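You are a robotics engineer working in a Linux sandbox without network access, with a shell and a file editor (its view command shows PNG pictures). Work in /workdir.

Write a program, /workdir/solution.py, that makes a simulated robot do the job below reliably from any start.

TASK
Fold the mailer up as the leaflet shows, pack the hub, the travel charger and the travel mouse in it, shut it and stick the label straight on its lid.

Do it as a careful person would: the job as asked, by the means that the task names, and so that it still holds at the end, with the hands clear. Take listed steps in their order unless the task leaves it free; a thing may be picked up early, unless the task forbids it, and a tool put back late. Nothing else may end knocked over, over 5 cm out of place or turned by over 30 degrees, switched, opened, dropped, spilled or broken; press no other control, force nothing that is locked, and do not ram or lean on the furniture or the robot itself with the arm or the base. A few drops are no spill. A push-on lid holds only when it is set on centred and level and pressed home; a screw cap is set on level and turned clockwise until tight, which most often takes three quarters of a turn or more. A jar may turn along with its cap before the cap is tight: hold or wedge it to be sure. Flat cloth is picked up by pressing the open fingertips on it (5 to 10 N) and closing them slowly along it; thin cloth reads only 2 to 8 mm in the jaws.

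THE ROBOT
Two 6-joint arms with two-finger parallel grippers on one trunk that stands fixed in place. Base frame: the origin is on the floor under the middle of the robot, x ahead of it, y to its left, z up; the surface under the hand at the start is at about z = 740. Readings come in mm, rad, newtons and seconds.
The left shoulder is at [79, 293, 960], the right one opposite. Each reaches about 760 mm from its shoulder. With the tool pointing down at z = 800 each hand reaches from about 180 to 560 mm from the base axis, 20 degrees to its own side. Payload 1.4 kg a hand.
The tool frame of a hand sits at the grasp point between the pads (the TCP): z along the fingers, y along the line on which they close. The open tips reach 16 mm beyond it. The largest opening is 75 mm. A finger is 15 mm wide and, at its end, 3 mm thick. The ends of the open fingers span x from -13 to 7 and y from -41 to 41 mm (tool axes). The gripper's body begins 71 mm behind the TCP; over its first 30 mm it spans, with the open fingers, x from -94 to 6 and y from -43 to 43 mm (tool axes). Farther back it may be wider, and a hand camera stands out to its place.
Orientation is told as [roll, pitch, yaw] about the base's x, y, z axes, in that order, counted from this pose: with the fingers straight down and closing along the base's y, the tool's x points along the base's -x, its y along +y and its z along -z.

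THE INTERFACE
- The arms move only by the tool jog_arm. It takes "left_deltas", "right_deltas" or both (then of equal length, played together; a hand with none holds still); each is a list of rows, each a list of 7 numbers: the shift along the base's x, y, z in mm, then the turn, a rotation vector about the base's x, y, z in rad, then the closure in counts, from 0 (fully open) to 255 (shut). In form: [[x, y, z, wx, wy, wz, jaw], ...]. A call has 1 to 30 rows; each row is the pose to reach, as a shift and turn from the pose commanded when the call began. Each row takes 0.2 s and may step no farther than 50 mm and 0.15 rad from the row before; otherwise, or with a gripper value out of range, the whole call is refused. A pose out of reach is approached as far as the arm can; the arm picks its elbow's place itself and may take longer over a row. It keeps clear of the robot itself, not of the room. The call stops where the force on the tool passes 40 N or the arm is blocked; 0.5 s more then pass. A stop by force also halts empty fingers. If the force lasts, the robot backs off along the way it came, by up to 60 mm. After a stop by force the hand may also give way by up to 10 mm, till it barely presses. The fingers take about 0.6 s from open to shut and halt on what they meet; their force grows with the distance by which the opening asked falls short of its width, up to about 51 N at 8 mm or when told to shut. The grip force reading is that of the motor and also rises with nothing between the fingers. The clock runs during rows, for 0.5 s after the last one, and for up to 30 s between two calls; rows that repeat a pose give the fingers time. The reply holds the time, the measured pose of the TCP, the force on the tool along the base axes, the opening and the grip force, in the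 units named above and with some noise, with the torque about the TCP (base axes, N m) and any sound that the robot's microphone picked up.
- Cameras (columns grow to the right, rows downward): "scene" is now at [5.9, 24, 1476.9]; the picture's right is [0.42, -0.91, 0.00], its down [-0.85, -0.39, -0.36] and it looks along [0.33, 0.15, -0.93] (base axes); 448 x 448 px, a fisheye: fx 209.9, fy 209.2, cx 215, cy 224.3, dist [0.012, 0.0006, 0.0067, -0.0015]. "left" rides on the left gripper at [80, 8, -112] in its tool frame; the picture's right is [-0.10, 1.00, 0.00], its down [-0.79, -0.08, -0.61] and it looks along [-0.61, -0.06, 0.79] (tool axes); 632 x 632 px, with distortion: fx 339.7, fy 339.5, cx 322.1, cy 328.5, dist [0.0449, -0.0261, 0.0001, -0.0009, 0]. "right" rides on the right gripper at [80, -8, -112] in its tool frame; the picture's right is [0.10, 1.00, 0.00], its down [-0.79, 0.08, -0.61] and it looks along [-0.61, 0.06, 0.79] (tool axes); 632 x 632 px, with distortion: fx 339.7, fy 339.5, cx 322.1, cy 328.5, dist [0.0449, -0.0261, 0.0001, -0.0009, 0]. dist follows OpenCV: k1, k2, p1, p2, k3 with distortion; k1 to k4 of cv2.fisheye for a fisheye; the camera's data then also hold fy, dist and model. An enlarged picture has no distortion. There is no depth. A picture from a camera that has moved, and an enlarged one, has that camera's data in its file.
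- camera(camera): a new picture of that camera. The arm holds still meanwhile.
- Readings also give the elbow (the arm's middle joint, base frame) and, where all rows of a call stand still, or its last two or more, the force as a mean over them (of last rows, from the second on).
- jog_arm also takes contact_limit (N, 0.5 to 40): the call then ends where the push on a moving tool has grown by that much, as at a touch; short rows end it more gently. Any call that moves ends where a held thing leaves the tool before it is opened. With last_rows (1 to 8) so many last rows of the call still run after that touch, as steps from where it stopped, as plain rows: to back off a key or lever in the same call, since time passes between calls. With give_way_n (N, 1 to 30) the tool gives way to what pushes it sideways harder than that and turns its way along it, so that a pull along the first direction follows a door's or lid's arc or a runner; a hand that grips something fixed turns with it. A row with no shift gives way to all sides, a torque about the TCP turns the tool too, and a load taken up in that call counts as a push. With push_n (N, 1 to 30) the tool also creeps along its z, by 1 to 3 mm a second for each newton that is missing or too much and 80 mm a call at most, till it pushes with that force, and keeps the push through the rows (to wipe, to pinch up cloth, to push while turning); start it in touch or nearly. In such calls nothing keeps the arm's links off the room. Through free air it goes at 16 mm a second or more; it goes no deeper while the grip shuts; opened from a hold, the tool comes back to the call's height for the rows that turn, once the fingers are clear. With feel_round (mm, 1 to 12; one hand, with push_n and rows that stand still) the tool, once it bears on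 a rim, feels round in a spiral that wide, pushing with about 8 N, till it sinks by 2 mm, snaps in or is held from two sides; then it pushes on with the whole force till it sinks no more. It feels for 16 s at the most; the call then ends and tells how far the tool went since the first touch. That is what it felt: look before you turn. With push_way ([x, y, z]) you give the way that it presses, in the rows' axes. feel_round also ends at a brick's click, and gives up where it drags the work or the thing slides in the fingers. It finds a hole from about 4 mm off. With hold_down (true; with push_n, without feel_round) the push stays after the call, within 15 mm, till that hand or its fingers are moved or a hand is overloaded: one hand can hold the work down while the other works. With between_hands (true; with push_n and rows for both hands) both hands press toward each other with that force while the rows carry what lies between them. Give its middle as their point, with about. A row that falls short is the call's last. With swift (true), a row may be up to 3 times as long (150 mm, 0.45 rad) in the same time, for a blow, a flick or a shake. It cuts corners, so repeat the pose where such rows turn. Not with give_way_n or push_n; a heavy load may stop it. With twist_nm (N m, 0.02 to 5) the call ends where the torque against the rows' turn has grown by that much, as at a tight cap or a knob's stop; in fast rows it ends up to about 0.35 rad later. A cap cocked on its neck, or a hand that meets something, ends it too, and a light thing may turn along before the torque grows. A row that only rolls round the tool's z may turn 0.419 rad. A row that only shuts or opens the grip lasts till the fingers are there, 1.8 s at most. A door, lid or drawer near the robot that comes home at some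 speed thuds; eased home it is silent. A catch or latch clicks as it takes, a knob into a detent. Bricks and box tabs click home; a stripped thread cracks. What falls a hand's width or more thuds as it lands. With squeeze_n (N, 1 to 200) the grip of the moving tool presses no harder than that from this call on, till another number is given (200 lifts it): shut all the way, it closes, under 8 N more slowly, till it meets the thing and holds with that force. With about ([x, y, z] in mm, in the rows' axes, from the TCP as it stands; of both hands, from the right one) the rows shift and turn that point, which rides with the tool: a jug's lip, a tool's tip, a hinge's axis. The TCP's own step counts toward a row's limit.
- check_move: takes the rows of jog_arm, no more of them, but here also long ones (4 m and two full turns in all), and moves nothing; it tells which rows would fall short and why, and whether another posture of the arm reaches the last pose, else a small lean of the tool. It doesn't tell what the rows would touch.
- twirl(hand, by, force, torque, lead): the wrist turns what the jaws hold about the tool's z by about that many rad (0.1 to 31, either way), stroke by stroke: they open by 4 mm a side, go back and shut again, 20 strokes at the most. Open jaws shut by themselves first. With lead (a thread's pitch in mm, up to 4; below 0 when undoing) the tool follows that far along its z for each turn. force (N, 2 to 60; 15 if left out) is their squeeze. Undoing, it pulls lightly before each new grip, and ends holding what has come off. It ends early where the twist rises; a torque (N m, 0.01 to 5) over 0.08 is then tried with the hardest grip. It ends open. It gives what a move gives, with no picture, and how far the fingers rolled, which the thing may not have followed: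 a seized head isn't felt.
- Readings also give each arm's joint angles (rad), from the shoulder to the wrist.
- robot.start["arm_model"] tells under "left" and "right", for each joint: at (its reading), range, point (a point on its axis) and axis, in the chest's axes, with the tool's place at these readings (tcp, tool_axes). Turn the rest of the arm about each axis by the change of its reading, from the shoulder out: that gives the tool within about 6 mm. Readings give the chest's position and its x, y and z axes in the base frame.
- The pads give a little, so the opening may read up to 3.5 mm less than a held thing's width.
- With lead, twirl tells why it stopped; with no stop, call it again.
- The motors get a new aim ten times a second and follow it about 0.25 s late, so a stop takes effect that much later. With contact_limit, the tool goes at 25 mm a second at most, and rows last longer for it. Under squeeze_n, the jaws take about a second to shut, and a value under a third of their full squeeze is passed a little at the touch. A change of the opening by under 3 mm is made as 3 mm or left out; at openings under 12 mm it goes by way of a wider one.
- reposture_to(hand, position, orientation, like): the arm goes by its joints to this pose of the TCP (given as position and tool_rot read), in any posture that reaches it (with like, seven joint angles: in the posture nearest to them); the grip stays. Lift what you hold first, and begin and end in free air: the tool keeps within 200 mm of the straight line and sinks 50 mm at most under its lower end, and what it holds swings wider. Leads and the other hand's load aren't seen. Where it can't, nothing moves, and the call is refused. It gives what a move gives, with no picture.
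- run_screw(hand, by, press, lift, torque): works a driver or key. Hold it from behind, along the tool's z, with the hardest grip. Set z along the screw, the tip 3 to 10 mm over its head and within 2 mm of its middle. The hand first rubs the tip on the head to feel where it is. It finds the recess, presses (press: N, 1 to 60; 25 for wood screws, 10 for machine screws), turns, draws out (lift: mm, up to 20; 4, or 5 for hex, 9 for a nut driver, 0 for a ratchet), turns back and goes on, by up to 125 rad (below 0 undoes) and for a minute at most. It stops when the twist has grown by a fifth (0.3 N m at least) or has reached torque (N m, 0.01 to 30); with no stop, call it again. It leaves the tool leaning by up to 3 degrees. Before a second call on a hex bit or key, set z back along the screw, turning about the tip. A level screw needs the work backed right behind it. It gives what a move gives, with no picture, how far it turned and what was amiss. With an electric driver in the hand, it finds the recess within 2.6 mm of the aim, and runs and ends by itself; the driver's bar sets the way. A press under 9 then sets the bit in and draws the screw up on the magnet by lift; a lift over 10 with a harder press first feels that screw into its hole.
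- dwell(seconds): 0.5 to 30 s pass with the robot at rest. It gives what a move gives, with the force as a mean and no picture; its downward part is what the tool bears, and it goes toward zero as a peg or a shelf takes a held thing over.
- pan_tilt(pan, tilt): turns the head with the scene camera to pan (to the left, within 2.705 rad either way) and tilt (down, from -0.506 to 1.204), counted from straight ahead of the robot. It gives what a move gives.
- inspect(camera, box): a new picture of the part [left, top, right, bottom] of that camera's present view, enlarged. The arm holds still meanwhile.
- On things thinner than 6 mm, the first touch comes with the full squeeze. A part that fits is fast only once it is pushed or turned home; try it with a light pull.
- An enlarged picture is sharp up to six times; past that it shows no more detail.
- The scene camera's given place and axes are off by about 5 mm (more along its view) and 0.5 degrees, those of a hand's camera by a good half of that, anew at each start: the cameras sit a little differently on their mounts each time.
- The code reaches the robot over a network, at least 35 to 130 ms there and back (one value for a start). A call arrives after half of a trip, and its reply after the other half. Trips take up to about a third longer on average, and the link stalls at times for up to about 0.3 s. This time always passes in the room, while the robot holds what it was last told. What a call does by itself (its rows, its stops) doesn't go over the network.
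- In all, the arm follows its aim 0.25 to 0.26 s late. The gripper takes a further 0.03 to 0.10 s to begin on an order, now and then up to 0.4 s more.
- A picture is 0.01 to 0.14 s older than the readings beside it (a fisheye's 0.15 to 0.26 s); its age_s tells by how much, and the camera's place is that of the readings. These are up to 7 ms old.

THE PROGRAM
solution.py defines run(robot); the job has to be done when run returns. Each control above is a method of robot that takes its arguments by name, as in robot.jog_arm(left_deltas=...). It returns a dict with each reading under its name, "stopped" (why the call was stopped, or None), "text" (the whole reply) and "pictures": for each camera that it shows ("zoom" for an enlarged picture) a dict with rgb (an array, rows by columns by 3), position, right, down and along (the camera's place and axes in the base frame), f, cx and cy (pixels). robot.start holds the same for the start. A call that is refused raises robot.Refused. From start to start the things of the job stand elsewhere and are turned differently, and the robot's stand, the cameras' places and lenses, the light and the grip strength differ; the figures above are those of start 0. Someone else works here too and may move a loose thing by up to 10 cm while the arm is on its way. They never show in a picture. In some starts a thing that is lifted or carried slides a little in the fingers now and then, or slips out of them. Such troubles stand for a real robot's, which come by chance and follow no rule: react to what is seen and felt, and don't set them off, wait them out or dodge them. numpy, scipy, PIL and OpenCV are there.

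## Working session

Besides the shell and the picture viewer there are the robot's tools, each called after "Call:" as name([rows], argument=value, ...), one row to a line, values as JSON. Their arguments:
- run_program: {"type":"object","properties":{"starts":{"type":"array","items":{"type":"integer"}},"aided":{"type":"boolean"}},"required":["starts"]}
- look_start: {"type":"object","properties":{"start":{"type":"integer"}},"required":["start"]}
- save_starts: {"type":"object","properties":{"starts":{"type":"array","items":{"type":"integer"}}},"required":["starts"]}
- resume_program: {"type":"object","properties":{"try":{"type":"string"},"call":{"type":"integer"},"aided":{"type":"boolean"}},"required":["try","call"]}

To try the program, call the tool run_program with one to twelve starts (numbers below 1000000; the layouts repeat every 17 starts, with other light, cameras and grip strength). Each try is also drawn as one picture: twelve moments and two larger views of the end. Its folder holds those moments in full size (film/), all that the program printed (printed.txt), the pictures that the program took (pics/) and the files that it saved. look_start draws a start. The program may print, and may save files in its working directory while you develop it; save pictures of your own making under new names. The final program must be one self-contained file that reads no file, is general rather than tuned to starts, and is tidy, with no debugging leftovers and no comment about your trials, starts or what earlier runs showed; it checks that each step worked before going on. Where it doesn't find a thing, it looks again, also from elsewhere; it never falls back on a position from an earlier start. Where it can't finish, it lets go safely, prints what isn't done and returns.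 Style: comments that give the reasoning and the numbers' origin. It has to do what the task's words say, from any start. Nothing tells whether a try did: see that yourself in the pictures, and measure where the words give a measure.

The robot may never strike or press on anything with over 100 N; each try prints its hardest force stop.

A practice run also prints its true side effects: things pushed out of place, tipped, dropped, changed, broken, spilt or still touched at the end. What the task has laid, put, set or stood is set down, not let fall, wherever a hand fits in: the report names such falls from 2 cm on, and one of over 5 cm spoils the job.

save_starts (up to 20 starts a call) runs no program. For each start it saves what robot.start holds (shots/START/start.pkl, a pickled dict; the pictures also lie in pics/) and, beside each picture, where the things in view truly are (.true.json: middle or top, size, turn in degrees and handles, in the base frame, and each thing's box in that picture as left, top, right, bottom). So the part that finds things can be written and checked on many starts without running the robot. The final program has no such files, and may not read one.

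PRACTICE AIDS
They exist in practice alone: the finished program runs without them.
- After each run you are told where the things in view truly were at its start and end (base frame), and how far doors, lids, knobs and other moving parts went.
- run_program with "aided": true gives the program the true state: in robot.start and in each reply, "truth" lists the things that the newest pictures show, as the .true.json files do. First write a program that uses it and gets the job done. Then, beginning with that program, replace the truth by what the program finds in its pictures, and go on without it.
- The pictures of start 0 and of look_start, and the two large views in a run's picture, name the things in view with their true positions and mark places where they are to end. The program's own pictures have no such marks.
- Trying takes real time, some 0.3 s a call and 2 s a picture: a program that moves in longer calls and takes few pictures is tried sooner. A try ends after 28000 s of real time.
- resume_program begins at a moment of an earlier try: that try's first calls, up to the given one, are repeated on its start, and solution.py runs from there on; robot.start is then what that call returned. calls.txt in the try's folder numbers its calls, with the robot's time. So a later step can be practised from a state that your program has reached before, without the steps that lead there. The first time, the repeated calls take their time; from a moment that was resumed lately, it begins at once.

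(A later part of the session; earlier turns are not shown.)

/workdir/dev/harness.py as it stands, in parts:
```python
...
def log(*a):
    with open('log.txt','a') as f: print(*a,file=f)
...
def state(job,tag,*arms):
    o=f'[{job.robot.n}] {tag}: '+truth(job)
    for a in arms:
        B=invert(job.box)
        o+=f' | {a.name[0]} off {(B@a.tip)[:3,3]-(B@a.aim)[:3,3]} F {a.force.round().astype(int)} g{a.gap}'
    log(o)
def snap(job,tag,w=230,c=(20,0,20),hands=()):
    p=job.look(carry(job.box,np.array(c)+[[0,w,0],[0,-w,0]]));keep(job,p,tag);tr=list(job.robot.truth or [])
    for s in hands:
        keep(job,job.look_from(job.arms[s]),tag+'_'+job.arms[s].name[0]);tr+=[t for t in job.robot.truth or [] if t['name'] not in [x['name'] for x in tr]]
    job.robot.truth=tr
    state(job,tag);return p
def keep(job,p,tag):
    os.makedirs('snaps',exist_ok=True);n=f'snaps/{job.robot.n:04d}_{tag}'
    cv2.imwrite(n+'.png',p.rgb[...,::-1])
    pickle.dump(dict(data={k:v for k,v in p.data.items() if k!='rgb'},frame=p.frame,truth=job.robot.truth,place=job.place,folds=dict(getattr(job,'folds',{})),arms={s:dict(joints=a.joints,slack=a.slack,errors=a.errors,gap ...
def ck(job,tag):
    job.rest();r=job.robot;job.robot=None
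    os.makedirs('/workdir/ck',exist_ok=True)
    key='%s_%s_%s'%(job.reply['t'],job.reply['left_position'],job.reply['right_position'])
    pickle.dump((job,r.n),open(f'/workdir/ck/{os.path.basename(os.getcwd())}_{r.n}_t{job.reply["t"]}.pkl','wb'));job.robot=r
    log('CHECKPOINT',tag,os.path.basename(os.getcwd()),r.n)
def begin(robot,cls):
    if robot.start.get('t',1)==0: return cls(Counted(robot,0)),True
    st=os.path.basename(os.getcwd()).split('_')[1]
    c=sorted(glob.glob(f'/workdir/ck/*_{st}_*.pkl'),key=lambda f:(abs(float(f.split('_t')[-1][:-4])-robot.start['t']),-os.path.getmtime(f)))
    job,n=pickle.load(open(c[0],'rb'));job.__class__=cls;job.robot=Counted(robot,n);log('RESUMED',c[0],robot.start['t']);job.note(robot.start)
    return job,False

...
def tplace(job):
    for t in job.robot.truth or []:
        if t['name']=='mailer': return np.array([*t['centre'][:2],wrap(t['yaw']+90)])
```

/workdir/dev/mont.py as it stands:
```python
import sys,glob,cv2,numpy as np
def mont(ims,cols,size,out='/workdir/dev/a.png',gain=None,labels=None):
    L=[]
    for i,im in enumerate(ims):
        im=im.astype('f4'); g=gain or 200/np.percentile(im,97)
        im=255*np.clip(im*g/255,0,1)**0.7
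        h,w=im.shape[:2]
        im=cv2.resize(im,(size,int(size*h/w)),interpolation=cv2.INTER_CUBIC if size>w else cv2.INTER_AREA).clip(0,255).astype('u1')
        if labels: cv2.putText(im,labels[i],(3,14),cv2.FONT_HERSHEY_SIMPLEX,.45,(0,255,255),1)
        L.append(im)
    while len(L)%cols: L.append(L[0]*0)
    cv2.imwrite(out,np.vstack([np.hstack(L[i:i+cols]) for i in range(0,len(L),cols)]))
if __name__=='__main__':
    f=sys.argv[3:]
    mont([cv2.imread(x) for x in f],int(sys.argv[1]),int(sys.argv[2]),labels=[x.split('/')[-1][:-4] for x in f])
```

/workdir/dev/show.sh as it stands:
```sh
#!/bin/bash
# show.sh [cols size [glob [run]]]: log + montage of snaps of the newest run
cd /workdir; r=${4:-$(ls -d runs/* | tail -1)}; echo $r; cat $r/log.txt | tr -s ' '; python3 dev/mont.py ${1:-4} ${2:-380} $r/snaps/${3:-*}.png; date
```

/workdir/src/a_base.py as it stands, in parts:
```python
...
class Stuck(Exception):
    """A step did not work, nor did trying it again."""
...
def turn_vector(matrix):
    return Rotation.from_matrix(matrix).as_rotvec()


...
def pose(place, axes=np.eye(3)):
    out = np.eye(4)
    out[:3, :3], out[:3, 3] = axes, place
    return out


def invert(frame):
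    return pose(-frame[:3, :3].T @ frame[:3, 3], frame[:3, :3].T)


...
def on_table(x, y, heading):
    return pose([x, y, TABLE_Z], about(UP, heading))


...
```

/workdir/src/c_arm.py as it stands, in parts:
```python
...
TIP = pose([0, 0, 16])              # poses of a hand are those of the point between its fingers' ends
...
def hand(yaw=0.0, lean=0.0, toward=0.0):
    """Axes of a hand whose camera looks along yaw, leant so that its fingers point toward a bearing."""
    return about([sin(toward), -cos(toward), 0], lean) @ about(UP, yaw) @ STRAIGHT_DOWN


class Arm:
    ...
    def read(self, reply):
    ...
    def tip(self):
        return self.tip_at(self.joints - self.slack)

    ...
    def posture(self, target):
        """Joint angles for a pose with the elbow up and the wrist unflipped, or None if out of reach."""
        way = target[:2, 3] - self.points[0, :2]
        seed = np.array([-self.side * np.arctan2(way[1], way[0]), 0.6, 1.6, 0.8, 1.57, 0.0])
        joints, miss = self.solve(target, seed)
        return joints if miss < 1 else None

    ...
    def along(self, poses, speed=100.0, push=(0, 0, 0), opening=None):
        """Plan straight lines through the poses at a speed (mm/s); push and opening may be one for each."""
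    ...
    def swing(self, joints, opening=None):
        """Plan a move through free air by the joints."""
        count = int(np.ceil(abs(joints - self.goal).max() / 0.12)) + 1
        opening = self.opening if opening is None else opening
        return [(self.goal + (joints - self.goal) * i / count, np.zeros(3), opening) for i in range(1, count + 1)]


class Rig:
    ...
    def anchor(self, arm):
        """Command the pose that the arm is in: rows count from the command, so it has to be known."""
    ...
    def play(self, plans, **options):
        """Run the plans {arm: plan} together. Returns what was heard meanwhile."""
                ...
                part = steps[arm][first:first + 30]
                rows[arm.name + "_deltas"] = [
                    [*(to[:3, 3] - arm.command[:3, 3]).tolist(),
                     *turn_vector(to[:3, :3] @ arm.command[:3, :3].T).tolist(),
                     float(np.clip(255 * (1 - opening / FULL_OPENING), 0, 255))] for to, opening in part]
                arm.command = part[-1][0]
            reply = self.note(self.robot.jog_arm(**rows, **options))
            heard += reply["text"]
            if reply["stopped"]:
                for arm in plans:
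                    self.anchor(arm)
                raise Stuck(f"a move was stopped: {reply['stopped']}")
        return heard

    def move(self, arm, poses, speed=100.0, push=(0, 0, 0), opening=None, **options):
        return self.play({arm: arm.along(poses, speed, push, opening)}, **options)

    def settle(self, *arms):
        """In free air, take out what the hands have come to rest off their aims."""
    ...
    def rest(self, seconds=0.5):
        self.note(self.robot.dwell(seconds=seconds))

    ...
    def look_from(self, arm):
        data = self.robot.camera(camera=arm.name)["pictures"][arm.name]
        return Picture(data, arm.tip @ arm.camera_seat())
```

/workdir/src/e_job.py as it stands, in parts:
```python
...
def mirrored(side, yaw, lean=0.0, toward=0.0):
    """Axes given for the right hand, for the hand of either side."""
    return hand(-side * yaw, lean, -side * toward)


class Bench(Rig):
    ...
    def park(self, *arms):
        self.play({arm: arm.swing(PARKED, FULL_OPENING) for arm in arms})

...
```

Call:
resume_program(try="008_start1", call=44, aided=true)

```text
start 1: the program ran to its end; ended at 139 s after 56 calls; force stops 0; side effects: kit box is still touched; picture: runs/013_start1/film.png
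truly, at the start (base frame, mm): mailer middle [419.0, 37.0, 741.0], turned -91.0 degrees; hub middle [558.0, 265.0, 748.0], turned -106.0 degrees; mailer inside top [423.0, 37.0, 743.0], turned -91.0 degrees; travel charger middle [346.0, -248.0, 751.0], turned -26.0 degrees; travel mouse middle [473.0, 427.0, 752.0], turned -119.0 degrees; label middle [657.0, -173.0, 815.0], turned -52.0 degrees; mailer right front ear middle [333.0, -86.0, 741.0], turned to -0.0 degrees (shut 90.0, open 0.0); mailer right wall top middle [416.0, -127.0, 741.0], turned to 0.0 degrees (shut 90.0, open 0.0); mailer right outer wall middle [417.0, -95.0, 741.0], turned to -0.0 degrees (shut 90.0, open 0.0); mailer right inner wall middle [416.0, -158.0, 741.0], turned to 0.0 degrees (shut 90.0, open 0.0); mailer left front ear middle [337.0, 163.0, 741.0], turned to -0.0 degrees (shut 90.0, open 0.0); mailer front wall middle [334.0, 39.0, 741.0], turned to 0.0 degrees (shut 90.0, open 0.0); mailer left outer wall middle [421.0, 169.0, 741.0], turned to -0.0 degrees (shut 90.0, open 0.0); mailer left wall top middle [421.0, 201.0, 741.0], turned to 0.0 degrees (shut 90.0, open 0.0); mailer left inner wall middle [421.0, 232.0, 741.0], turned to 0.0 degrees (shut 90.0, open 0.0); mailer right back ear middle [500.0, -89.0, 741.0], turned to 0.0 degrees (shut 90.0, open 0.0)
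truly, at the end (base frame, mm): mailer middle [420.0, 38.0, 741.0], turned -90.0 degrees; hub middle [558.0, 265.0, 748.0], turned -106.0 degrees; mailer inside top [424.0, 37.0, 743.0], turned -90.0 degrees; travel mouse middle [473.0, 427.0, 752.0], turned -119.0 degrees; label middle [657.0, -173.0, 815.0], turned -52.0 degrees; mailer front wall middle [335.0, 38.0, 741.0], turned to 0.0 degrees (shut 90.0, open 0.0); mailer left outer wall middle [420.0, 170.0, 742.0], turned to 0.0 degrees (shut 90.0, open 0.0); mailer back wall middle [505.0, 37.0, 742.0], turned to 0.0 degrees (shut 90.0, open 0.0); mailer right front ear middle [335.0, -87.0, 742.0], turned to 0.0 degrees (shut 90.0, open 0.0); mailer left back ear middle [504.0, 162.0, 742.0], turned to 0.0 degrees (shut 90.0, open 0.0); mailer left wall top middle [420.0, 201.0, 742.0], turned to -0.0 degrees (shut 90.0, open 0.0); mailer left front ear middle [336.0, 163.0, 742.0], turned to 0.0 degrees (shut 90.0, open 0.0); mailer left inner wall middle [421.0, 233.0, 742.0], turned to -0.0 degrees (shut 90.0, open 0.0); mailer right outer wall middle [419.0, -94.0, 742.0], turned to 0.0 degrees (shut 90.0, open 0.0); mailer lid middle [588.0, 37.0, 742.0], turned to -0.0 degrees (shut 90.0, open 0.0); mailer left lid wing middle [590.0, 150.0, 742.0], turned to 0.0 degrees (shut 90.0, open 0.0)
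truly, parts that move: mailer right front ear turns from 90 (shut) to 0 (open) degrees: -0 at the start, -0 to -0 on the way, 0 at the end; mailer right wall top turns from 90 (shut) to 0 (open) degrees: 0 at the start, 0 to 0 on the way, 0 at the end; mailer right outer wall turns from 90 (shut) to 0 (open) degrees: -0 at the start, -0 to -0 on the way, 0 at the end; mailer right inner wall turns from 90 (shut) to 0 (open) degrees: 0 at the start, 0 to 0 on the way, 0 at the end; mailer left front ear turns from 90 (shut) to 0 (open) degrees: -0 at the start, -0 to -0 on the way, 0 at the end; mailer front wall turns from 90 (shut) to 0 (open) degrees: 0 at the start, 0 to 0.8 on the way, 0 at the end; mailer left outer wall turns from 90 (shut) to 0 (open) degrees: -0 at the start, -0 to -0 on the way, 0 at the end; mailer left wall top turns from 90 (shut) to 0 (open) degrees: 0 at the start, 0 to 0 on the way, -0 at the end
```

```bash
cd /workdir && dev/show.sh 3 450
```

```text
runs/013_start1
RESUMED /workdir/ck/008_start1_44_t72.7.pkl 72.7
[45] s: box 419,37,741 h-1
[49] hold: box 419,37,741 h-1 | l off [-4.6 1.8 -5.7] F [ 0 0 23] g0.0
[53] 8 7 60 butt 0.3: box 419,37,741 h-1 | r off [ 6.6 1.6 -0.7] F [-5 0 0] g20.0
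[54] up 0.4: box 419,37,741 h-1 | r off [16.5 1.2 1.4] F [ 0 1 -1] g19.8
[55] off 0.4: box 419,37,741 h-1
[59] 8 7 60 butt 0.0: box 419,37,741 h-1 | r off [ 6.5 0.4 -0.3] F [-5 -2 1] g20.0
[60] up 0.8: box 419,37,741 h-1 | r off [16.6 4.2 0.9] F [ 0 1 -2] g19.8
[61] off 0.8: box 419,37,741 h-1
[64] 8 7 60 butt 0.2: box 419,37,741 h-1 | r off [ 6.1 1.3 -0. ] F [-4 -2 1] g20.0
[65] up 0.0: box 419,37,741 h-1 | r off [18.3 3.6 1.7] F [ 0 -1 -1] g19.8
[66] off 0.0: box 419,37,741 h-1
[70] 0 7 60 butt -0.0: box 419,37,741 h-1 | r off [6.5 0.9 0.9] F [-4 3 6] g20.0
[71] up 0.0: box 419,37,741 h-1 | r off [18.4 3.3 0.7] F [ 1 0 -1] g19.8
[72] off 0.0: box 419,37,741 h-1
[76] 0 7 60 butt -0.0: box 419,37,741 h-1 | r off [ 6.8 -1.1 0.6] F [-5 1 4] g20.0
[77] up 0.0: box 419,37,741 h-1 | r off [19.3 2.6 -1.1] F [0 0 0] g19.8
[78] off 0.0: box 419,37,741 h-1
[83] 15 7 60 butt 0.0: box 419,37,741 h-1 | r off [15.7 3.1 6. ] F [-2 -2 0] g19.8
[84] up 0.0: box 419,37,741 h-1 | r off [18.6 4.3 6.7] F [-1 0 -1] g19.8
[85] off 0.0: box 419,37,741 h-1
[89] 8 11 60 butt 0.0: box 420,38,741 h0 | r off [26.4 4.5 5.3] F [ 1 3 -1] g19.8
[90] up 0.0: box 420,38,741 h0 | r off [30.8 6.1 6.2] F [0 0 0] g19.8
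[91] off 0.0: box 420,38,741 h0
[94] 8 11 120 butt 0.0: box 420,38,741 h0 | r off [25.6 5.5 6.3] F [-1 -2 0] g19.8
[95] up 0.0: box 420,38,741 h0 | r off [30.3 7. 6.3] F [ 0 0 -1] g19.8
[96] off 0.0: box 420,38,741 h0
[98] e: box 420,38,741 h0
[99] 3s: box 420,38,741 h0
CHECKPOINT lifted 013_start1 100
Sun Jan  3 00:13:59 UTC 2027
```

```bash
cd /workdir
cat > solution.py <<'EOF'
import sys;sys.path.insert(0,'/workdir/dev')
from harness import *
def run(robot):
    j,fresh=begin(robot,Bench);L,R=j.arms[LEFT],j.arms[RIGHT]
    L.trim=np.zeros(3);R.trim=np.zeros(3)
    def at(p,ax,pt=(0,0,0),box=None): return (j.box if box is None else box)@pose(np.array(p,float)-ax@np.array(pt,float),ax)
    for a in (R,L):
        q=a.posture(pose([330,a.side*40,790],mirrored(a.side,150,35,110)))
        if q is not None:
            j.play({a:a.swing(q)});keep(j,j.look_from(a),'back');j.park(a)
    snap(j,'s')
    H=lambda a,z=0,box=None:at([30,a.side*80,CARD+z],mirrored(a.side,0,25,70),box=box)
    j.play({a:a.swing(a.posture(H(a,60)),0) for a in (L,R)})
    j.play({a:a.along([H(a,8)]) for a in (L,R)});j.settle(L,R)
    j.play({a:a.along([H(a)]*2,30,[(0,0,0),(0,0,-7)]) for a in (L,R)});state(j,'hold',L,R)
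    goal=np.array([255,37,0.])
    j.play({a:a.along([H(a,0,on_table(*goal))],80,(0,0,-7)) for a in (L,R)});state(j,'dragged',L,R)
    j.play({a:a.along([a.tip,pose([0,0,80])@a.tip],80) for a in (L,R)})
    snap(j,'d',330);j.place=tplace(j);ck(j,'edge')
EOF
```

```text
(no output)
```

Call:
resume_program(try="008_start1", call=44, aided=true)

```text
start 1: the program ran to its end; ended at 111 s after 15 calls; force stops 0; side effects: none; picture: runs/014_start1/film.png
truly, at the start (base frame, mm): mailer middle [419.0, 37.0, 741.0], turned -91.0 degrees; hub middle [558.0, 265.0, 748.0], turned -106.0 degrees; mailer inside top [423.0, 37.0, 743.0], turned -91.0 degrees; travel charger middle [346.0, -248.0, 751.0], turned -26.0 degrees; travel mouse middle [473.0, 427.0, 752.0], turned -119.0 degrees; label middle [657.0, -173.0, 815.0], turned -52.0 degrees; mailer right front ear middle [333.0, -86.0, 741.0], turned to -0.0 degrees (shut 90.0, open 0.0); mailer right wall top middle [416.0, -127.0, 741.0], turned to 0.0 degrees (shut 90.0, open 0.0); mailer right outer wall middle [417.0, -95.0, 741.0], turned to -0.0 degrees (shut 90.0, open 0.0); mailer right inner wall middle [416.0, -158.0, 741.0], turned to 0.0 degrees (shut 90.0, open 0.0); mailer left front ear middle [337.0, 163.0, 741.0], turned to -0.0 degrees (shut 90.0, open 0.0); mailer front wall middle [334.0, 39.0, 741.0], turned to 0.0 degrees (shut 90.0, open 0.0); mailer left outer wall middle [421.0, 169.0, 741.0], turned to -0.0 degrees (shut 90.0, open 0.0); mailer left wall top middle [421.0, 201.0, 741.0], turned to 0.0 degrees (shut 90.0, open 0.0); mailer left inner wall middle [421.0, 232.0, 741.0], turned to 0.0 degrees (shut 90.0, open 0.0); mailer right back ear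 middle [500.0, -89.0, 741.0], turned to 0.0 degrees (shut 90.0, open 0.0)
truly, at the end (base frame, mm): mailer middle [308.0, 38.0, 741.0], turned -91.0 degrees; hub middle [558.0, 265.0, 748.0], turned -106.0 degrees; mailer inside top [312.0, 37.0, 743.0], turned -91.0 degrees; travel charger middle [346.0, -248.0, 751.0], turned -26.0 degrees; travel mouse middle [473.0, 427.0, 752.0], turned -119.0 degrees; label middle [657.0, -173.0, 815.0], turned -52.0 degrees; mailer left outer wall middle [310.0, 170.0, 742.0], turned to 0.0 degrees (shut 90.0, open 0.0); mailer right outer wall middle [306.0, -94.0, 742.0], turned to 0.0 degrees (shut 90.0, open 0.0); mailer left wall top middle [310.0, 201.0, 742.0], turned to 0.0 degrees (shut 90.0, open 0.0); mailer left back ear middle [393.0, 161.0, 742.0], turned to 0.1 degrees (shut 90.0, open 0.0); mailer right wall top middle [305.0, -126.0, 742.0], turned to 0.0 degrees (shut 90.0, open 0.0); mailer right back ear middle [390.0, -88.0, 742.0], turned to 0.0 degrees (shut 90.0, open 0.0); mailer right front ear middle [222.0, -86.0, 742.0], turned to 0.1 degrees (shut 90.0, open 0.0); mailer left front ear middle [226.0, 164.0, 742.0], turned to 0.1 degrees (shut 90.0, open 0.0); mailer left inner wall middle [311.0, 233.0, 742.0], turned to -0.0 degrees (shut 90.0, open 0.0); mailer right inner wall middle [305.0, -158.0, 742.0], turned to 0.0 degrees (shut 90.0, open 0.0)
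truly, parts that move: mailer right front ear turns from 90 (shut) to 0 (open) degrees: -0 at the start, -0 to 0.1 on the way, 0.1 at the end; mailer right wall top turns from 90 (shut) to 0 (open) degrees: 0 at the start, 0 to 0 on the way, 0 at the end; mailer right outer wall turns from 90 (shut) to 0 (open) degrees: -0 at the start, -0 to -0 on the way, 0 at the end; mailer right inner wall turns from 90 (shut) to 0 (open) degrees: 0 at the start, 0 to 0 on the way, 0 at the end; mailer left front ear turns from 90 (shut) to 0 (open) degrees: -0 at the start, -0 to 0.1 on the way, 0.1 at the end; mailer front wall turns from 90 (shut) to 0 (open) degrees: 0 at the start, 0 to 0 on the way, 0 at the end; mailer left outer wall turns from 90 (shut) to 0 (open) degrees: -0 at the start, -0 to -0 on the way, 0 at the end; mailer left wall top turns from 90 (shut) to 0 (open) degrees: 0 at the start, 0 to 0 on the way, 0 at the end
```

```bash
cd /workdir && dev/show.sh 3 500
```

```text
runs/014_start1
RESUMED /workdir/ck/008_start1_44_t72.7.pkl 72.7
[51] s: box 419,37,741 h-1
[55] hold: box 419,37,741 h-1 | l off [-1.8 0.8 -1.6] F [ 0 2 12] g0.0 | r off [-1.2 -1.8 -2. ] F [-1 -1 8] g0.0
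 # 56 left hand out of reach, approached as far as the arm can: row 11 (row 11: the arm would meet the robot's body; short by 17.0 mm and 0.0 rad)
 # 56 right hand out of reach, approached as far as the arm can: row 11 (row 11: the arm would meet the robot's body; short by 12.0 mm and 0.0 rad)
[56] dragged: box 308,38,741 h-1 | l off [32.5 -2. -0.8] F [4 1 6] g0.0 | r off [25.5 -2.4 -1. ] F [ 5 -2 7] g0.0
[58] d: box 308,38,741 h-1
CHECKPOINT edge 014_start1 59
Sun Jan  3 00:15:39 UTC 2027
```

View /workdir/dev/a.png

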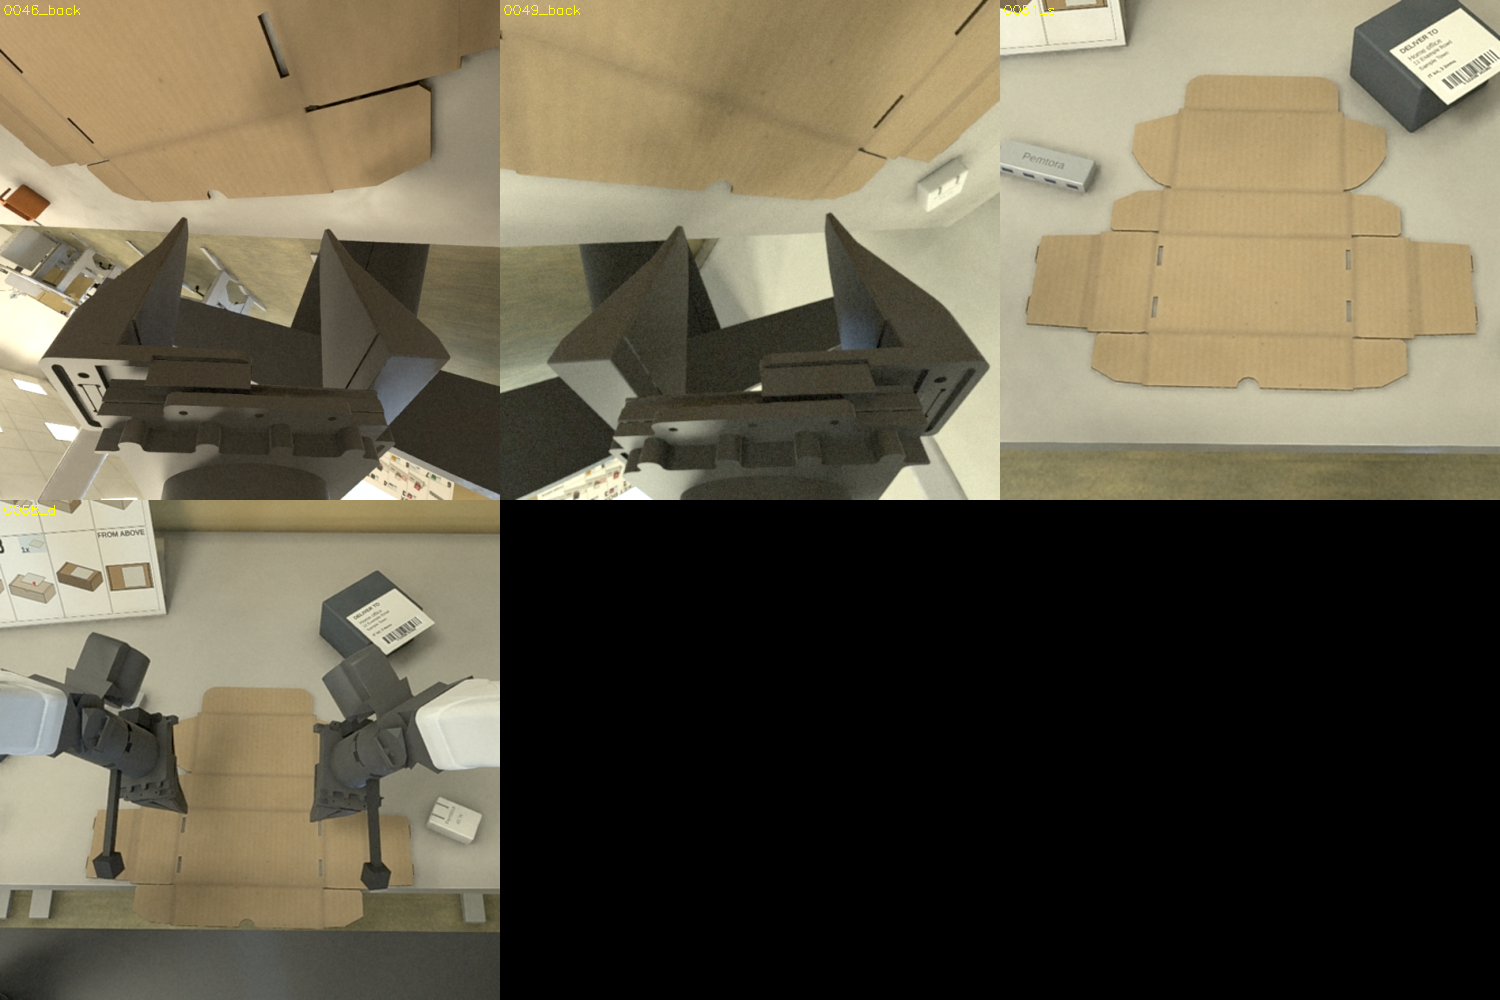

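```bash
cd /workdir && cat > solution.py <<'EOF'
import sys;sys.path.insert(0,'/workdir/dev')
from harness import *
import re
def run(robot):
    j,fresh=begin(robot,Bench);L,R=j.arms[LEFT],j.arms[RIGHT]
    out=[]
    first=True
    for yaw,lean,tow,y,z in [(0,0,0,-150,740),(0,0,0,-150,700),(0,0,0,-150,660),(0,0,0,-150,800),(0,0,0,-150,780),(90,0,0,-150,740),(90,0,0,-150,820),(90,0,0,-150,690),(90,20,0,-150,740),(90,40,0,-150,740),(90,55,0,-150,740),(135,0,0,-100,740),(45,0,0,-150,740),(-45,0,0,-150,740),
        (0,45,90,-150,730),(0,60,90,-150,730),(0,75,90,-150,730),(0,60,90,-70,730),(20,45,110,-150,730),(20,60,110,-150,730),(30,45,120,-150,730),(30,60,120,-150,730),(45,45,135,-150,730),(45,60,135,-150,730),(45,60,135,-70,730),(90,25,180,-150,730),(60,25,150,-150,730),(45,30,45,-150,740),(45,45,90,-150,740),(90,40,90,-150,740)]:
        Ps=[pose([x,y,z],hand(yaw,lean,tow))@invert(TIP) for x in 380-10*np.arange(30)]
        rows=[[*(P[:3,3]-R.command[:3,3]).tolist(),*turn_vector(P[:3,:3]@R.command[:3,:3].T).tolist(),255] for P in Ps]
        try: t=robot.check_move(right_deltas=rows)['text']
        except robot.Refused as e: t='REF '+str(e)
        if first: log(t);first=False
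        m=re.findall(r'row (\d+): ([^;]*); short by ([\d.]+) mm and ([\d.]+)',t)
        log(yaw,lean,tow,y,z,[(390-10*int(a),b[:40],c,d) for a,b,c,d in m[:2]] or t[:200])
EOF
```

```text
(no output)
```

Call:
resume_program(try="014_start1", call=59)

```text
start 1: the program ran to its end; ended at 113 s after 30 calls; force stops 0; side effects: none; picture: runs/015_start1/film.png
truly, at the start (base frame, mm): mailer middle [419.0, 37.0, 741.0], turned -91.0 degrees; hub middle [558.0, 265.0, 748.0], turned -106.0 degrees; mailer inside top [423.0, 37.0, 743.0], turned -91.0 degrees; travel charger middle [346.0, -248.0, 751.0], turned -26.0 degrees; travel mouse middle [473.0, 427.0, 752.0], turned -119.0 degrees; label middle [657.0, -173.0, 815.0], turned -52.0 degrees; mailer right front ear middle [333.0, -86.0, 741.0], turned to -0.0 degrees (shut 90.0, open 0.0); mailer right wall top middle [416.0, -127.0, 741.0], turned to 0.0 degrees (shut 90.0, open 0.0); mailer right outer wall middle [417.0, -95.0, 741.0], turned to -0.0 degrees (shut 90.0, open 0.0); mailer right inner wall middle [416.0, -158.0, 741.0], turned to 0.0 degrees (shut 90.0, open 0.0); mailer left front ear middle [337.0, 163.0, 741.0], turned to -0.0 degrees (shut 90.0, open 0.0); mailer front wall middle [334.0, 39.0, 741.0], turned to 0.0 degrees (shut 90.0, open 0.0); mailer left outer wall middle [421.0, 169.0, 741.0], turned to -0.0 degrees (shut 90.0, open 0.0); mailer left wall top middle [421.0, 201.0, 741.0], turned to 0.0 degrees (shut 90.0, open 0.0); mailer left inner wall middle [421.0, 232.0, 741.0], turned to 0.0 degrees (shut 90.0, open 0.0); mailer right back ear middle [500.0, -89.0, 741.0], turned to 0.0 degrees (shut 90.0, open 0.0)
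truly, at the end (base frame, mm): mailer middle [308.0, 38.0, 741.0], turned -91.0 degrees; hub middle [558.0, 265.0, 748.0], turned -106.0 degrees; mailer inside top [312.0, 37.0, 743.0], turned -91.0 degrees; travel charger middle [346.0, -248.0, 751.0], turned -26.0 degrees; travel mouse middle [473.0, 427.0, 752.0], turned -119.0 degrees; label middle [657.0, -173.0, 815.0], turned -52.0 degrees; mailer left outer wall middle [310.0, 170.0, 742.0], turned to 0.0 degrees (shut 90.0, open 0.0); mailer right outer wall middle [306.0, -94.0, 742.0], turned to 0.0 degrees (shut 90.0, open 0.0); mailer left wall top middle [310.0, 201.0, 742.0], turned to 0.0 degrees (shut 90.0, open 0.0); mailer left back ear middle [393.0, 161.0, 742.0], turned to 0.1 degrees (shut 90.0, open 0.0); mailer right wall top middle [305.0, -126.0, 742.0], turned to 0.0 degrees (shut 90.0, open 0.0); mailer right back ear middle [390.0, -88.0, 742.0], turned to 0.0 degrees (shut 90.0, open 0.0); mailer right front ear middle [222.0, -86.0, 742.0], turned to 0.1 degrees (shut 90.0, open 0.0); mailer left front ear middle [226.0, 164.0, 742.0], turned to 0.1 degrees (shut 90.0, open 0.0); mailer left inner wall middle [311.0, 233.0, 742.0], turned to -0.0 degrees (shut 90.0, open 0.0); mailer right inner wall middle [305.0, -158.0, 742.0], turned to 0.0 degrees (shut 90.0, open 0.0)
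truly, parts that move: mailer right front ear turns from 90 (shut) to 0 (open) degrees: -0 at the start, -0 to 0.1 on the way, 0.1 at the end; mailer right wall top turns from 90 (shut) to 0 (open) degrees: 0 at the start, 0 to 0 on the way, 0 at the end; mailer right outer wall turns from 90 (shut) to 0 (open) degrees: -0 at the start, -0 to -0 on the way, 0 at the end; mailer right inner wall turns from 90 (shut) to 0 (open) degrees: 0 at the start, 0 to 0 on the way, 0 at the end; mailer left front ear turns from 90 (shut) to 0 (open) degrees: -0 at the start, -0 to 0.1 on the way, 0.1 at the end; mailer front wall turns from 90 (shut) to 0 (open) degrees: 0 at the start, 0 to 0 on the way, 0 at the end; mailer left outer wall turns from 90 (shut) to 0 (open) degrees: -0 at the start, -0 to -0 on the way, 0 at the end; mailer left wall top turns from 90 (shut) to 0 (open) degrees: 0 at the start, 0 to 0 on the way, 0 at the end
```

```bash
cd /workdir && cat runs/015*/log.txt | cut -c1-700
```

```text
RESUMED /workdir/ck/014_start1_59_t111.2.pkl 111.2
right hand would fall short: row 24, 25, 26, 27, 28, 29, 30 (row 24: the arm would meet the robot's body; short by 11.0 mm and 0.0 rad; no clear posture reaches the last pose from here)
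0 0 0 -150 740 [(150, "the arm would meet the robot's body", '11.0', '0.0')]
0 0 0 -150 700 [(250, "the arm would meet the robot's body", '6.0', '0.0')]
0 0 0 -150 660 [(250, "the arm would meet the robot's body", '6.0', '0.0')]
0 0 0 -150 800 [(150, "the arm would meet the robot's body", '11.0', '0.0')]
0 0 0 -150 780 [(150, "the arm would meet the robot's body", '11.0', '0.0')]
90 0 0 -150 740 [(190, "the arm would meet the robot's body", '7.0', '0.0')]
90 0 0 -150 820 [(160, "the arm would meet the robot's body", '4.0', '0.0')]
90 0 0 -150 690 [(190, "the arm would meet the robot's body", '4.0', '0.0')]
90 20 0 -150 740 [(220, "the arm would meet the robot's body", '9.0', '0.0')]
90 40 0 -150 740 [(280, "the arm would meet the robot's body", '9.0', '0.0')]
90 55 0 -150 740 [(340, "the arm would meet the robot's body", '12.0', '0.0')]
135 0 0 -100 740 [(240, "the arm would meet the robot's body", '7.0', '0.0')]
45 0 0 -150 740 [(170, "the arm would meet the robot's body", '12.0', '0.0')]
-45 0 0 -150 740 [(180, "the arm would meet the robot's body", '4.0', '0.0')]
0 45 90 -150 730 [(250, "the arm would meet the robot's body", '6.0', '0.0')]
0 60 90 -150 730 [(250, "the arm would meet the robot's body", '6.0', '0.0')]
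0 75 90 -150 730 [(130, "the arm would meet the robot's body", '5.0', '0.0')]
0 60 90 -70 730 [(250, "the arm would meet the robot's body", '6.0', '0.0')]
20 45 110 -150 730 [(210, "the arm would meet the robot's body", '5.0', '0.0')]
20 60 110 -150 730 [(200, "the arm would meet the robot's body", '9.0', '0.0')]
30 45 120 -150 730 [(190, "the arm would meet the robot's body", '4.0', '0.0')]
30 60 120 -150 730 [(170, "the arm would meet the robot's body", '12.0', '0.0')]
45 45 135 -150 730 [(150, "the arm would meet the robot's body", '6.0', '0.0')]
45 60 135 -150 730 [(380, 'joint 4 at its end (1 is at the shoulder', '17.0', '0.105')]
45 60 135 -70 730 [(380, 'joint 4 at its end (1 is at the shoulder', '11.0', '0.087')]
90 25 180 -150 730 [(150, "the arm would meet the robot's body", '5.0', '0.0')]
60 25 150 -150 730 [(150, "the arm would meet the robot's body", '5.0', '0.0')]
45 30 45 -150 740 [(260, "the arm would meet the robot's body", '5.0', '0.0')]
45 45 90 -150 740 [(210, "the arm would meet the robot's body", '12.0', '0.0')]
90 40 90 -150 740 [(190, "the arm would meet the robot's body", '5.0', '0.0')]
```

```bash
cd /workdir
cat > solution.py <<'EOF'
import sys;sys.path.insert(0,'/workdir/dev')
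from harness import *
def run(robot):
    j,fresh=begin(robot,Bench);L,R=j.arms[LEFT],j.arms[RIGHT]
    def at(p,ax,pt=(0,0,0),box=None): return (j.box if box is None else box)@pose(np.array(p,float)-ax@np.array(pt,float),ax)
    H=lambda a,z=0,box=None:at([30,a.side*80,CARD+z],mirrored(a.side,45,15,70),box=box)
    H=lambda a,z=0,box=None:at([80,a.side*85,CARD+z],mirrored(a.side,0,15,70),box=box)
    j.play({a:a.along([H(a,60),H(a,8)]) for a in (L,R)});j.settle(L,R)
    j.play({a:a.along([H(a)]*2,30,[(0,0,0),(0,0,-6)]) for a in (L,R)})
    goal=np.array([252,37,0.])
    j.play({a:a.along([H(a,0,on_table(*goal))],80,(-3.3,0,-6)) for a in (L,R)});state(j,'dragged',L,R)
    j.play({a:a.along([a.tip,pose([0,0,80])@a.tip],80) for a in (L,R)})
    snap(j,'d',330);j.place=tplace(j)
    P=at([35,0,CARD],hand(-45,15,-70))
    ax=hand(20,45,110);op=30;pt=(0,-op/2,0)
    log('lower finger',ax@pt)
    if (ax@pt)[2]>0: pt=(0,op/2,0)
    j.play({L:L.along([pose([0,0,60])@P,pose([0,0,8])@P]),R:R.along([at([-34,-240,80],ax,pt),at([-34,-240,15],ax,pt)],opening=op)});j.settle(L,R)
    j.move(L,[P,P],30,[(0,0,0),(0,0,-14)])
    j.move(R,[at([-34,-238,-7],ax,pt)],40);state(j,'down',R)
    j.move(R,[at([-34,-215,-7],ax,pt)],30);snap(j,'in',c=(0,-80,0),w=180);state(j,'in',R)
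    j.move(R,[at([-34,-195,15],ax,pt)],30);state(j,'up',R)
    j.move(R,[at([-10,-165,20],ax,pt)],30);state(j,'up',R)
    snap(j,'up',c=(0,-80,0),w=180)
    ck(j,'under')
EOF
```

```text
(no output)
```

Call:
resume_program(try="014_start1", call=59, aided=true)

```text
start 1: the program ran to its end; ended at 134 s after 18 calls; force stops 0; side effects: kit box is still touched; picture: runs/016_start1/film.png
truly, at the start (base frame, mm): mailer middle [419.0, 37.0, 741.0], turned -91.0 degrees; hub middle [558.0, 265.0, 748.0], turned -106.0 degrees; mailer inside top [423.0, 37.0, 743.0], turned -91.0 degrees; travel charger middle [346.0, -248.0, 751.0], turned -26.0 degrees; travel mouse middle [473.0, 427.0, 752.0], turned -119.0 degrees; label middle [657.0, -173.0, 815.0], turned -52.0 degrees; mailer right front ear middle [333.0, -86.0, 741.0], turned to -0.0 degrees (shut 90.0, open 0.0); mailer right wall top middle [416.0, -127.0, 741.0], turned to 0.0 degrees (shut 90.0, open 0.0); mailer right outer wall middle [417.0, -95.0, 741.0], turned to -0.0 degrees (shut 90.0, open 0.0); mailer right inner wall middle [416.0, -158.0, 741.0], turned to 0.0 degrees (shut 90.0, open 0.0); mailer left front ear middle [337.0, 163.0, 741.0], turned to -0.0 degrees (shut 90.0, open 0.0); mailer front wall middle [334.0, 39.0, 741.0], turned to 0.0 degrees (shut 90.0, open 0.0); mailer left outer wall middle [421.0, 169.0, 741.0], turned to -0.0 degrees (shut 90.0, open 0.0); mailer left wall top middle [421.0, 201.0, 741.0], turned to 0.0 degrees (shut 90.0, open 0.0); mailer left inner wall middle [421.0, 232.0, 741.0], turned to 0.0 degrees (shut 90.0, open 0.0); mailer right back ear middle [500.0, -89.0, 741.0], turned to 0.0 degrees (shut 90.0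, open 0.0)
truly, at the end (base frame, mm): mailer middle [267.0, 38.0, 741.0], turned -92.0 degrees; hub middle [558.0, 265.0, 748.0], turned -106.0 degrees; mailer inside top [271.0, 38.0, 743.0], turned -92.0 degrees; travel charger middle [346.0, -248.0, 751.0], turned -26.0 degrees; label middle [657.0, -173.0, 815.0], turned -52.0 degrees; mailer back wall middle [353.0, 35.0, 741.0], turned to -0.0 degrees (shut 90.0, open 0.0); mailer right wall top middle [262.0, -126.0, 742.0], turned to 0.0 degrees (shut 90.0, open 0.0); mailer right inner wall middle [261.0, -157.0, 742.0], turned to 0.0 degrees (shut 90.0, open 0.0); mailer right outer wall middle [263.0, -94.0, 742.0], turned to 0.0 degrees (shut 90.0, open 0.0); mailer right front ear middle [180.0, -84.0, 742.0], turned to 0.1 degrees (shut 90.0, open 0.0); mailer front wall middle [183.0, 41.0, 742.0], turned to 0.1 degrees (shut 90.0, open 0.0); mailer left back ear middle [355.0, 160.0, 742.0], turned to 0.1 degrees (shut 90.0, open 0.0); mailer left outer wall middle [272.0, 170.0, 742.0], turned to 0.0 degrees (shut 90.0, open 0.0); mailer right back ear middle [347.0, -89.0, 742.0], turned to 0.1 degrees (shut 90.0, open 0.0); mailer lid middle [436.0, 33.0, 742.0], turned to 0.0 degrees (shut 90.0, open 0.0); mailer left wall top middle [273.0, 202.0, 742.0], turned to -0.0 degrees (shut 90.0, open 0.0)
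truly, parts that move: mailer right front ear turns from 90 (shut) to 0 (open) degrees: -0 at the start, -0 to 0.1 on the way, 0.1 at the end; mailer right wall top turns from 90 (shut) to 0 (open) degrees: 0 at the start, 0 to 0 on the way, 0 at the end; mailer right outer wall turns from 90 (shut) to 0 (open) degrees: -0 at the start, -0 to -0 on the way, 0 at the end; mailer right inner wall turns from 90 (shut) to 0 (open) degrees: 0 at the start, 0 to 0 on the way, 0 at the end; mailer left front ear turns from 90 (shut) to 0 (open) degrees: -0 at the start, -0 to 0.1 on the way, 0.1 at the end; mailer front wall turns from 90 (shut) to 0 (open) degrees: 0 at the start, 0 to 0.1 on the way, 0.1 at the end; mailer left outer wall turns from 90 (shut) to 0 (open) degrees: -0 at the start, -0 to -0 on the way, 0 at the end; mailer left wall top turns from 90 (shut) to 0 (open) degrees: 0 at the start, 0 to 0 on the way, -0 at the end
```

```bash
cd /workdir && dev/show.sh 3 500
```

```text
runs/016_start1
RESUMED /workdir/ck/014_start1_59_t111.2.pkl 111.2
[64] dragged: box 272,38,742 h-2 | l off [16.3 -0.4 -1.2] F [ 4 1 10] g0.0 | r off [ 7.6 -1.1 -1.7] F [5 0 7] g0.0
[66] d: box 267,38,741 h-2
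lower finger [ 3.6 -10. -10.6]
 # 67 right hand out of reach, approached as far as the arm can: row 14 (row 14: the arm would meet the robot's body; short by 13.0 mm and 0.0 rad)
 # 68 right hand out of reach, approached as far as the arm can: row 1 (row 1: the arm would meet the robot's body; short by 12.0 mm and 0.0 rad)
 # 71 right hand out of reach, approached as far as the arm can: row 1 (row 1: the arm would meet the robot's body; short by 8.0 mm and 0.0 rad)
[71] down: box 267,38,741 h-2 | r off [ 1.1 -2. 36.7] F [-1 0 1] g29.9
[73] in: box 267,38,741 h-2
[73] in: box 267,38,741 h-2 | r off [ 1.5 -1.8 35.6] F [ 1 -1 0] g29.9
[74] up: box 267,38,741 h-2 | r off [ 0.3 -2.6 34.3] F [ 1 -1 -1] g29.9
[75] up: box 267,38,741 h-2 | r off [ 0.4 -2.6 34.9] F [-1 -1 0] g29.9
[76] up: box 267,38,741 h-2
CHECKPOINT under 016_start1 77
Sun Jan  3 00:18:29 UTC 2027
```

View /workdir/dev/a.png

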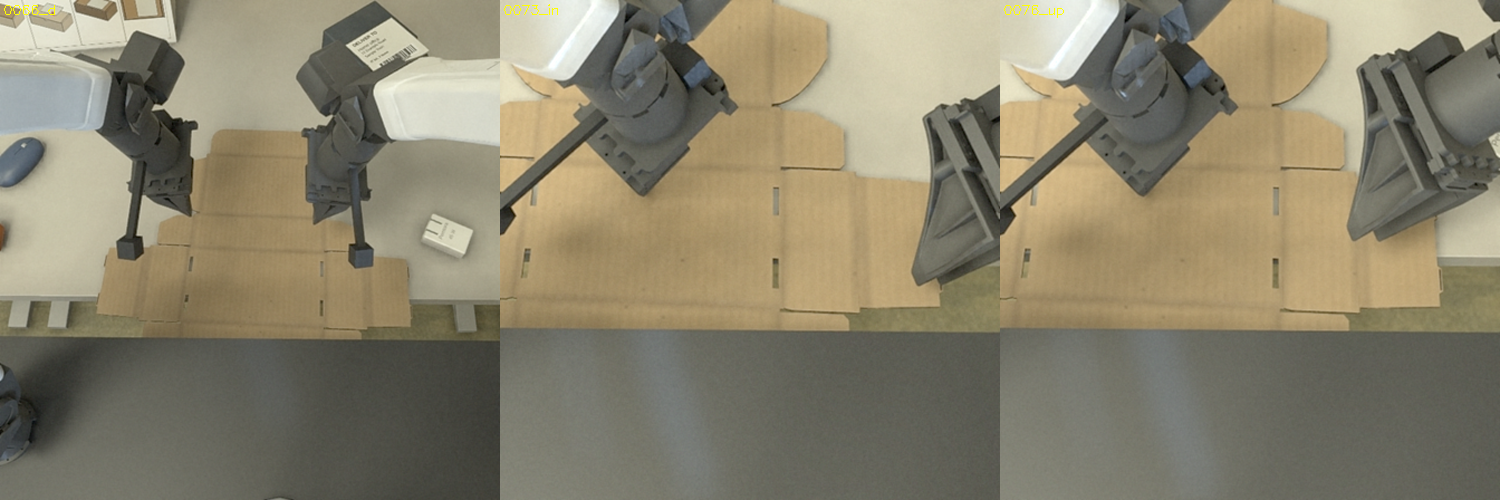

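```bash
cd /workdir && python3 - <<'EOF'
s=open('src/c_arm.py').read()
s=s.replace('''            if reply["stopped"]:
                for arm in plans:
                    self.anchor(arm)
                raise Stuck(f"a move was stopped: {reply['stopped']}")''','''            if reply["stopped"] or "out of reach" in reply["text"]:
                for arm in plans:
                    self.anchor(arm)
                raise Stuck(f"a move ended early: {reply['stopped'] or 'out of reach'}")''')
open('src/c_arm.py','w').write(s)
EOF
cat > solution.py <<'EOF'
import sys;sys.path.insert(0,'/workdir/dev')
from harness import *
def run(robot):
    j,fresh=begin(robot,Bench);L,R=j.arms[LEFT],j.arms[RIGHT]
    def at(p,ax,pt=(0,0,0),box=None): return (j.box if box is None else box)@pose(np.array(p,float)-ax@np.array(pt,float),ax)
    j.anchor(R);log(R.errors[:6],R.tip[:3,3],(R.reading@TIP)[:3,3])
    ax=hand(27,50,117);op=30;pt=(0,-op/2,0)
    j.move(R,[at([-36,-240,15],ax,pt)]);j.settle(R)
    j.move(R,[at([-36,-238,-7],ax,pt)],40);state(j,'down',R)
    j.move(R,[at([-36,-212,-7],ax,pt)],30);snap(j,'in',c=(0,-80,0),w=180);state(j,'in',R)
    j.move(R,[at([-30,-195,15],ax,pt)],30);state(j,'up',R)
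    ax=hand(0,50,100)
    j.move(R,[at([10,-165,20],ax,pt)],30);state(j,'up',R)
    snap(j,'up',c=(0,-80,0),w=180)
    ck(j,'under')
    j.move(R,[at([10,-235,20],ax,pt)],50);state(j,'off',R);j.rest(5);state(j,'5s')
EOF
```

```text
(no output)
```

Call:
resume_program(try="016_start1", call=77, aided=true)

```text
start 1: the program crashed; ended at 137 s after 3 calls; force stops 0; side effects: kit box is still touched; picture: runs/017_start1/film.png
truly, at the start (base frame, mm): mailer middle [419.0, 37.0, 741.0], turned -91.0 degrees; hub middle [558.0, 265.0, 748.0], turned -106.0 degrees; mailer inside top [423.0, 37.0, 743.0], turned -91.0 degrees; travel charger middle [346.0, -248.0, 751.0], turned -26.0 degrees; travel mouse middle [473.0, 427.0, 752.0], turned -119.0 degrees; label middle [657.0, -173.0, 815.0], turned -52.0 degrees; mailer right front ear middle [333.0, -86.0, 741.0], turned to -0.0 degrees (shut 90.0, open 0.0); mailer right wall top middle [416.0, -127.0, 741.0], turned to 0.0 degrees (shut 90.0, open 0.0); mailer right outer wall middle [417.0, -95.0, 741.0], turned to -0.0 degrees (shut 90.0, open 0.0); mailer right inner wall middle [416.0, -158.0, 741.0], turned to 0.0 degrees (shut 90.0, open 0.0); mailer left front ear middle [337.0, 163.0, 741.0], turned to -0.0 degrees (shut 90.0, open 0.0); mailer front wall middle [334.0, 39.0, 741.0], turned to 0.0 degrees (shut 90.0, open 0.0); mailer left outer wall middle [421.0, 169.0, 741.0], turned to -0.0 degrees (shut 90.0, open 0.0); mailer left wall top middle [421.0, 201.0, 741.0], turned to 0.0 degrees (shut 90.0, open 0.0); mailer left inner wall middle [421.0, 232.0, 741.0], turned to 0.0 degrees (shut 90.0, open 0.0); mailer right back ear middle [500.0, -89.0, 741.0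], turned to 0.0 degrees (shut 90.0, open 0.0)
truly, at the end (base frame, mm): mailer middle [267.0, 38.0, 741.0], turned -92.0 degrees; hub middle [558.0, 265.0, 748.0], turned -106.0 degrees; mailer inside top [271.0, 38.0, 743.0], turned -92.0 degrees; travel charger middle [346.0, -248.0, 751.0], turned -26.0 degrees; label middle [657.0, -173.0, 815.0], turned -52.0 degrees; mailer back wall middle [353.0, 35.0, 741.0], turned to -0.0 degrees (shut 90.0, open 0.0); mailer right inner wall middle [261.0, -157.0, 742.0], turned to -0.0 degrees (shut 90.0, open 0.0); mailer right wall top middle [262.0, -126.0, 742.0], turned to 0.0 degrees (shut 90.0, open 0.0); mailer right outer wall middle [263.0, -94.0, 742.0], turned to 0.0 degrees (shut 90.0, open 0.0); mailer right front ear middle [180.0, -84.0, 742.0], turned to 0.1 degrees (shut 90.0, open 0.0); mailer front wall middle [183.0, 41.0, 742.0], turned to 0.1 degrees (shut 90.0, open 0.0); mailer left back ear middle [355.0, 160.0, 742.0], turned to 0.1 degrees (shut 90.0, open 0.0); mailer left outer wall middle [272.0, 170.0, 742.0], turned to 0.0 degrees (shut 90.0, open 0.0); mailer lid middle [436.0, 33.0, 741.0], turned to 0.0 degrees (shut 90.0, open 0.0); mailer right back ear middle [347.0, -89.0, 742.0], turned to 0.1 degrees (shut 90.0, open 0.0); mailer left wall top middle [273.0, 202.0, 742.0], turned to -0.0 degrees (shut 90.0, open 0.0)
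truly, parts that move: mailer right front ear turns from 90 (shut) to 0 (open) degrees: -0 at the start, -0 to 0.1 on the way, 0.1 at the end; mailer right wall top turns from 90 (shut) to 0 (open) degrees: 0 at the start, 0 to 0 on the way, 0 at the end; mailer right outer wall turns from 90 (shut) to 0 (open) degrees: -0 at the start, -0 to -0 on the way, 0 at the end; mailer right inner wall turns from 90 (shut) to 0 (open) degrees: 0 at the start, 0 to 0 on the way, -0 at the end; mailer left front ear turns from 90 (shut) to 0 (open) degrees: -0 at the start, -0 to 0.1 on the way, 0.1 at the end; mailer front wall turns from 90 (shut) to 0 (open) degrees: 0 at the start, 0 to 0.1 on the way, 0.1 at the end; mailer left outer wall turns from 90 (shut) to 0 (open) degrees: -0 at the start, -0 to -0 on the way, 0 at the end; mailer left wall top turns from 90 (shut) to 0 (open) degrees: 0 at the start, 0 to 0 on the way, -0 at the end
Traceback (most recent call last):
  File "solution.py", line 8, in run
    j.move(R,[at([-36,-240,15],ax,pt)]);j.settle(R)
    ~~~~~~^^^^^^^^^^^^^^^^^^^^^^^^^^^^^
  File "/workdir/src/c_arm.py", line 209, in move
    return self.play({arm: arm.along(poses, speed, push, opening)}, **options)
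           ~~~~~~~~~^^^^^^^^^^^^^^^^^^^^^^^^^^^^^^^^^^^^^^^^^^^^^^^^^^^^^^^^^^
  File "/workdir/src/c_arm.py", line 205, in play
    raise Stuck(f"a move ended early: {reply['stopped'] or 'out of reach'}")
harness.Stuck: a move ended early: out of reach
```

```bash
cd /workdir && dev/show.sh 3 500
```

```text
runs/017_start1
RESUMED /workdir/ck/016_start1_77_t134.3.pkl 134.3
[ 9.5 2.7 -4.4 -0. -0. -0. ] [ 248.3 -119.3 805.7] [ 244.1 -112.5 813.8]
 # 79 right hand out of reach, approached as far as the arm can: row 3 (row 3: the arm would meet the robot's body; short by 7.0 mm and 0.017 rad)
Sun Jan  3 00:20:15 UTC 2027[ WARN:0@0.006] global loadsave.cpp:275 findDecoder imread_('runs/017_start1/snaps/*.png'): can't open/read file: check file path/integrity
Traceback (most recent call last):
  File "/workdir/dev/mont.py", line 15, in <module>
    mont([cv2.imread(x) for x in f],int(sys.argv[1]),int(sys.argv[2]),labels=[x.split('/')[-1][:-4] for x in f])
    ~~~~^^^^^^^^^^^^^^^^^^^^^^^^^^^^^^^^^^^^^^^^^^^^^^^^^^^^^^^^^^^^^^^^^^^^^^^^^^^^^^^^^^^^^^^^^^^^^^^^^^^^^^^^
  File "/workdir/dev/mont.py", line 5, in mont
    im=im.astype('f4'); g=gain or 200/np.percentile(im,97)
       ^^^^^^^^^
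AttributeError: 'NoneType' object has no attribute 'astype'
```

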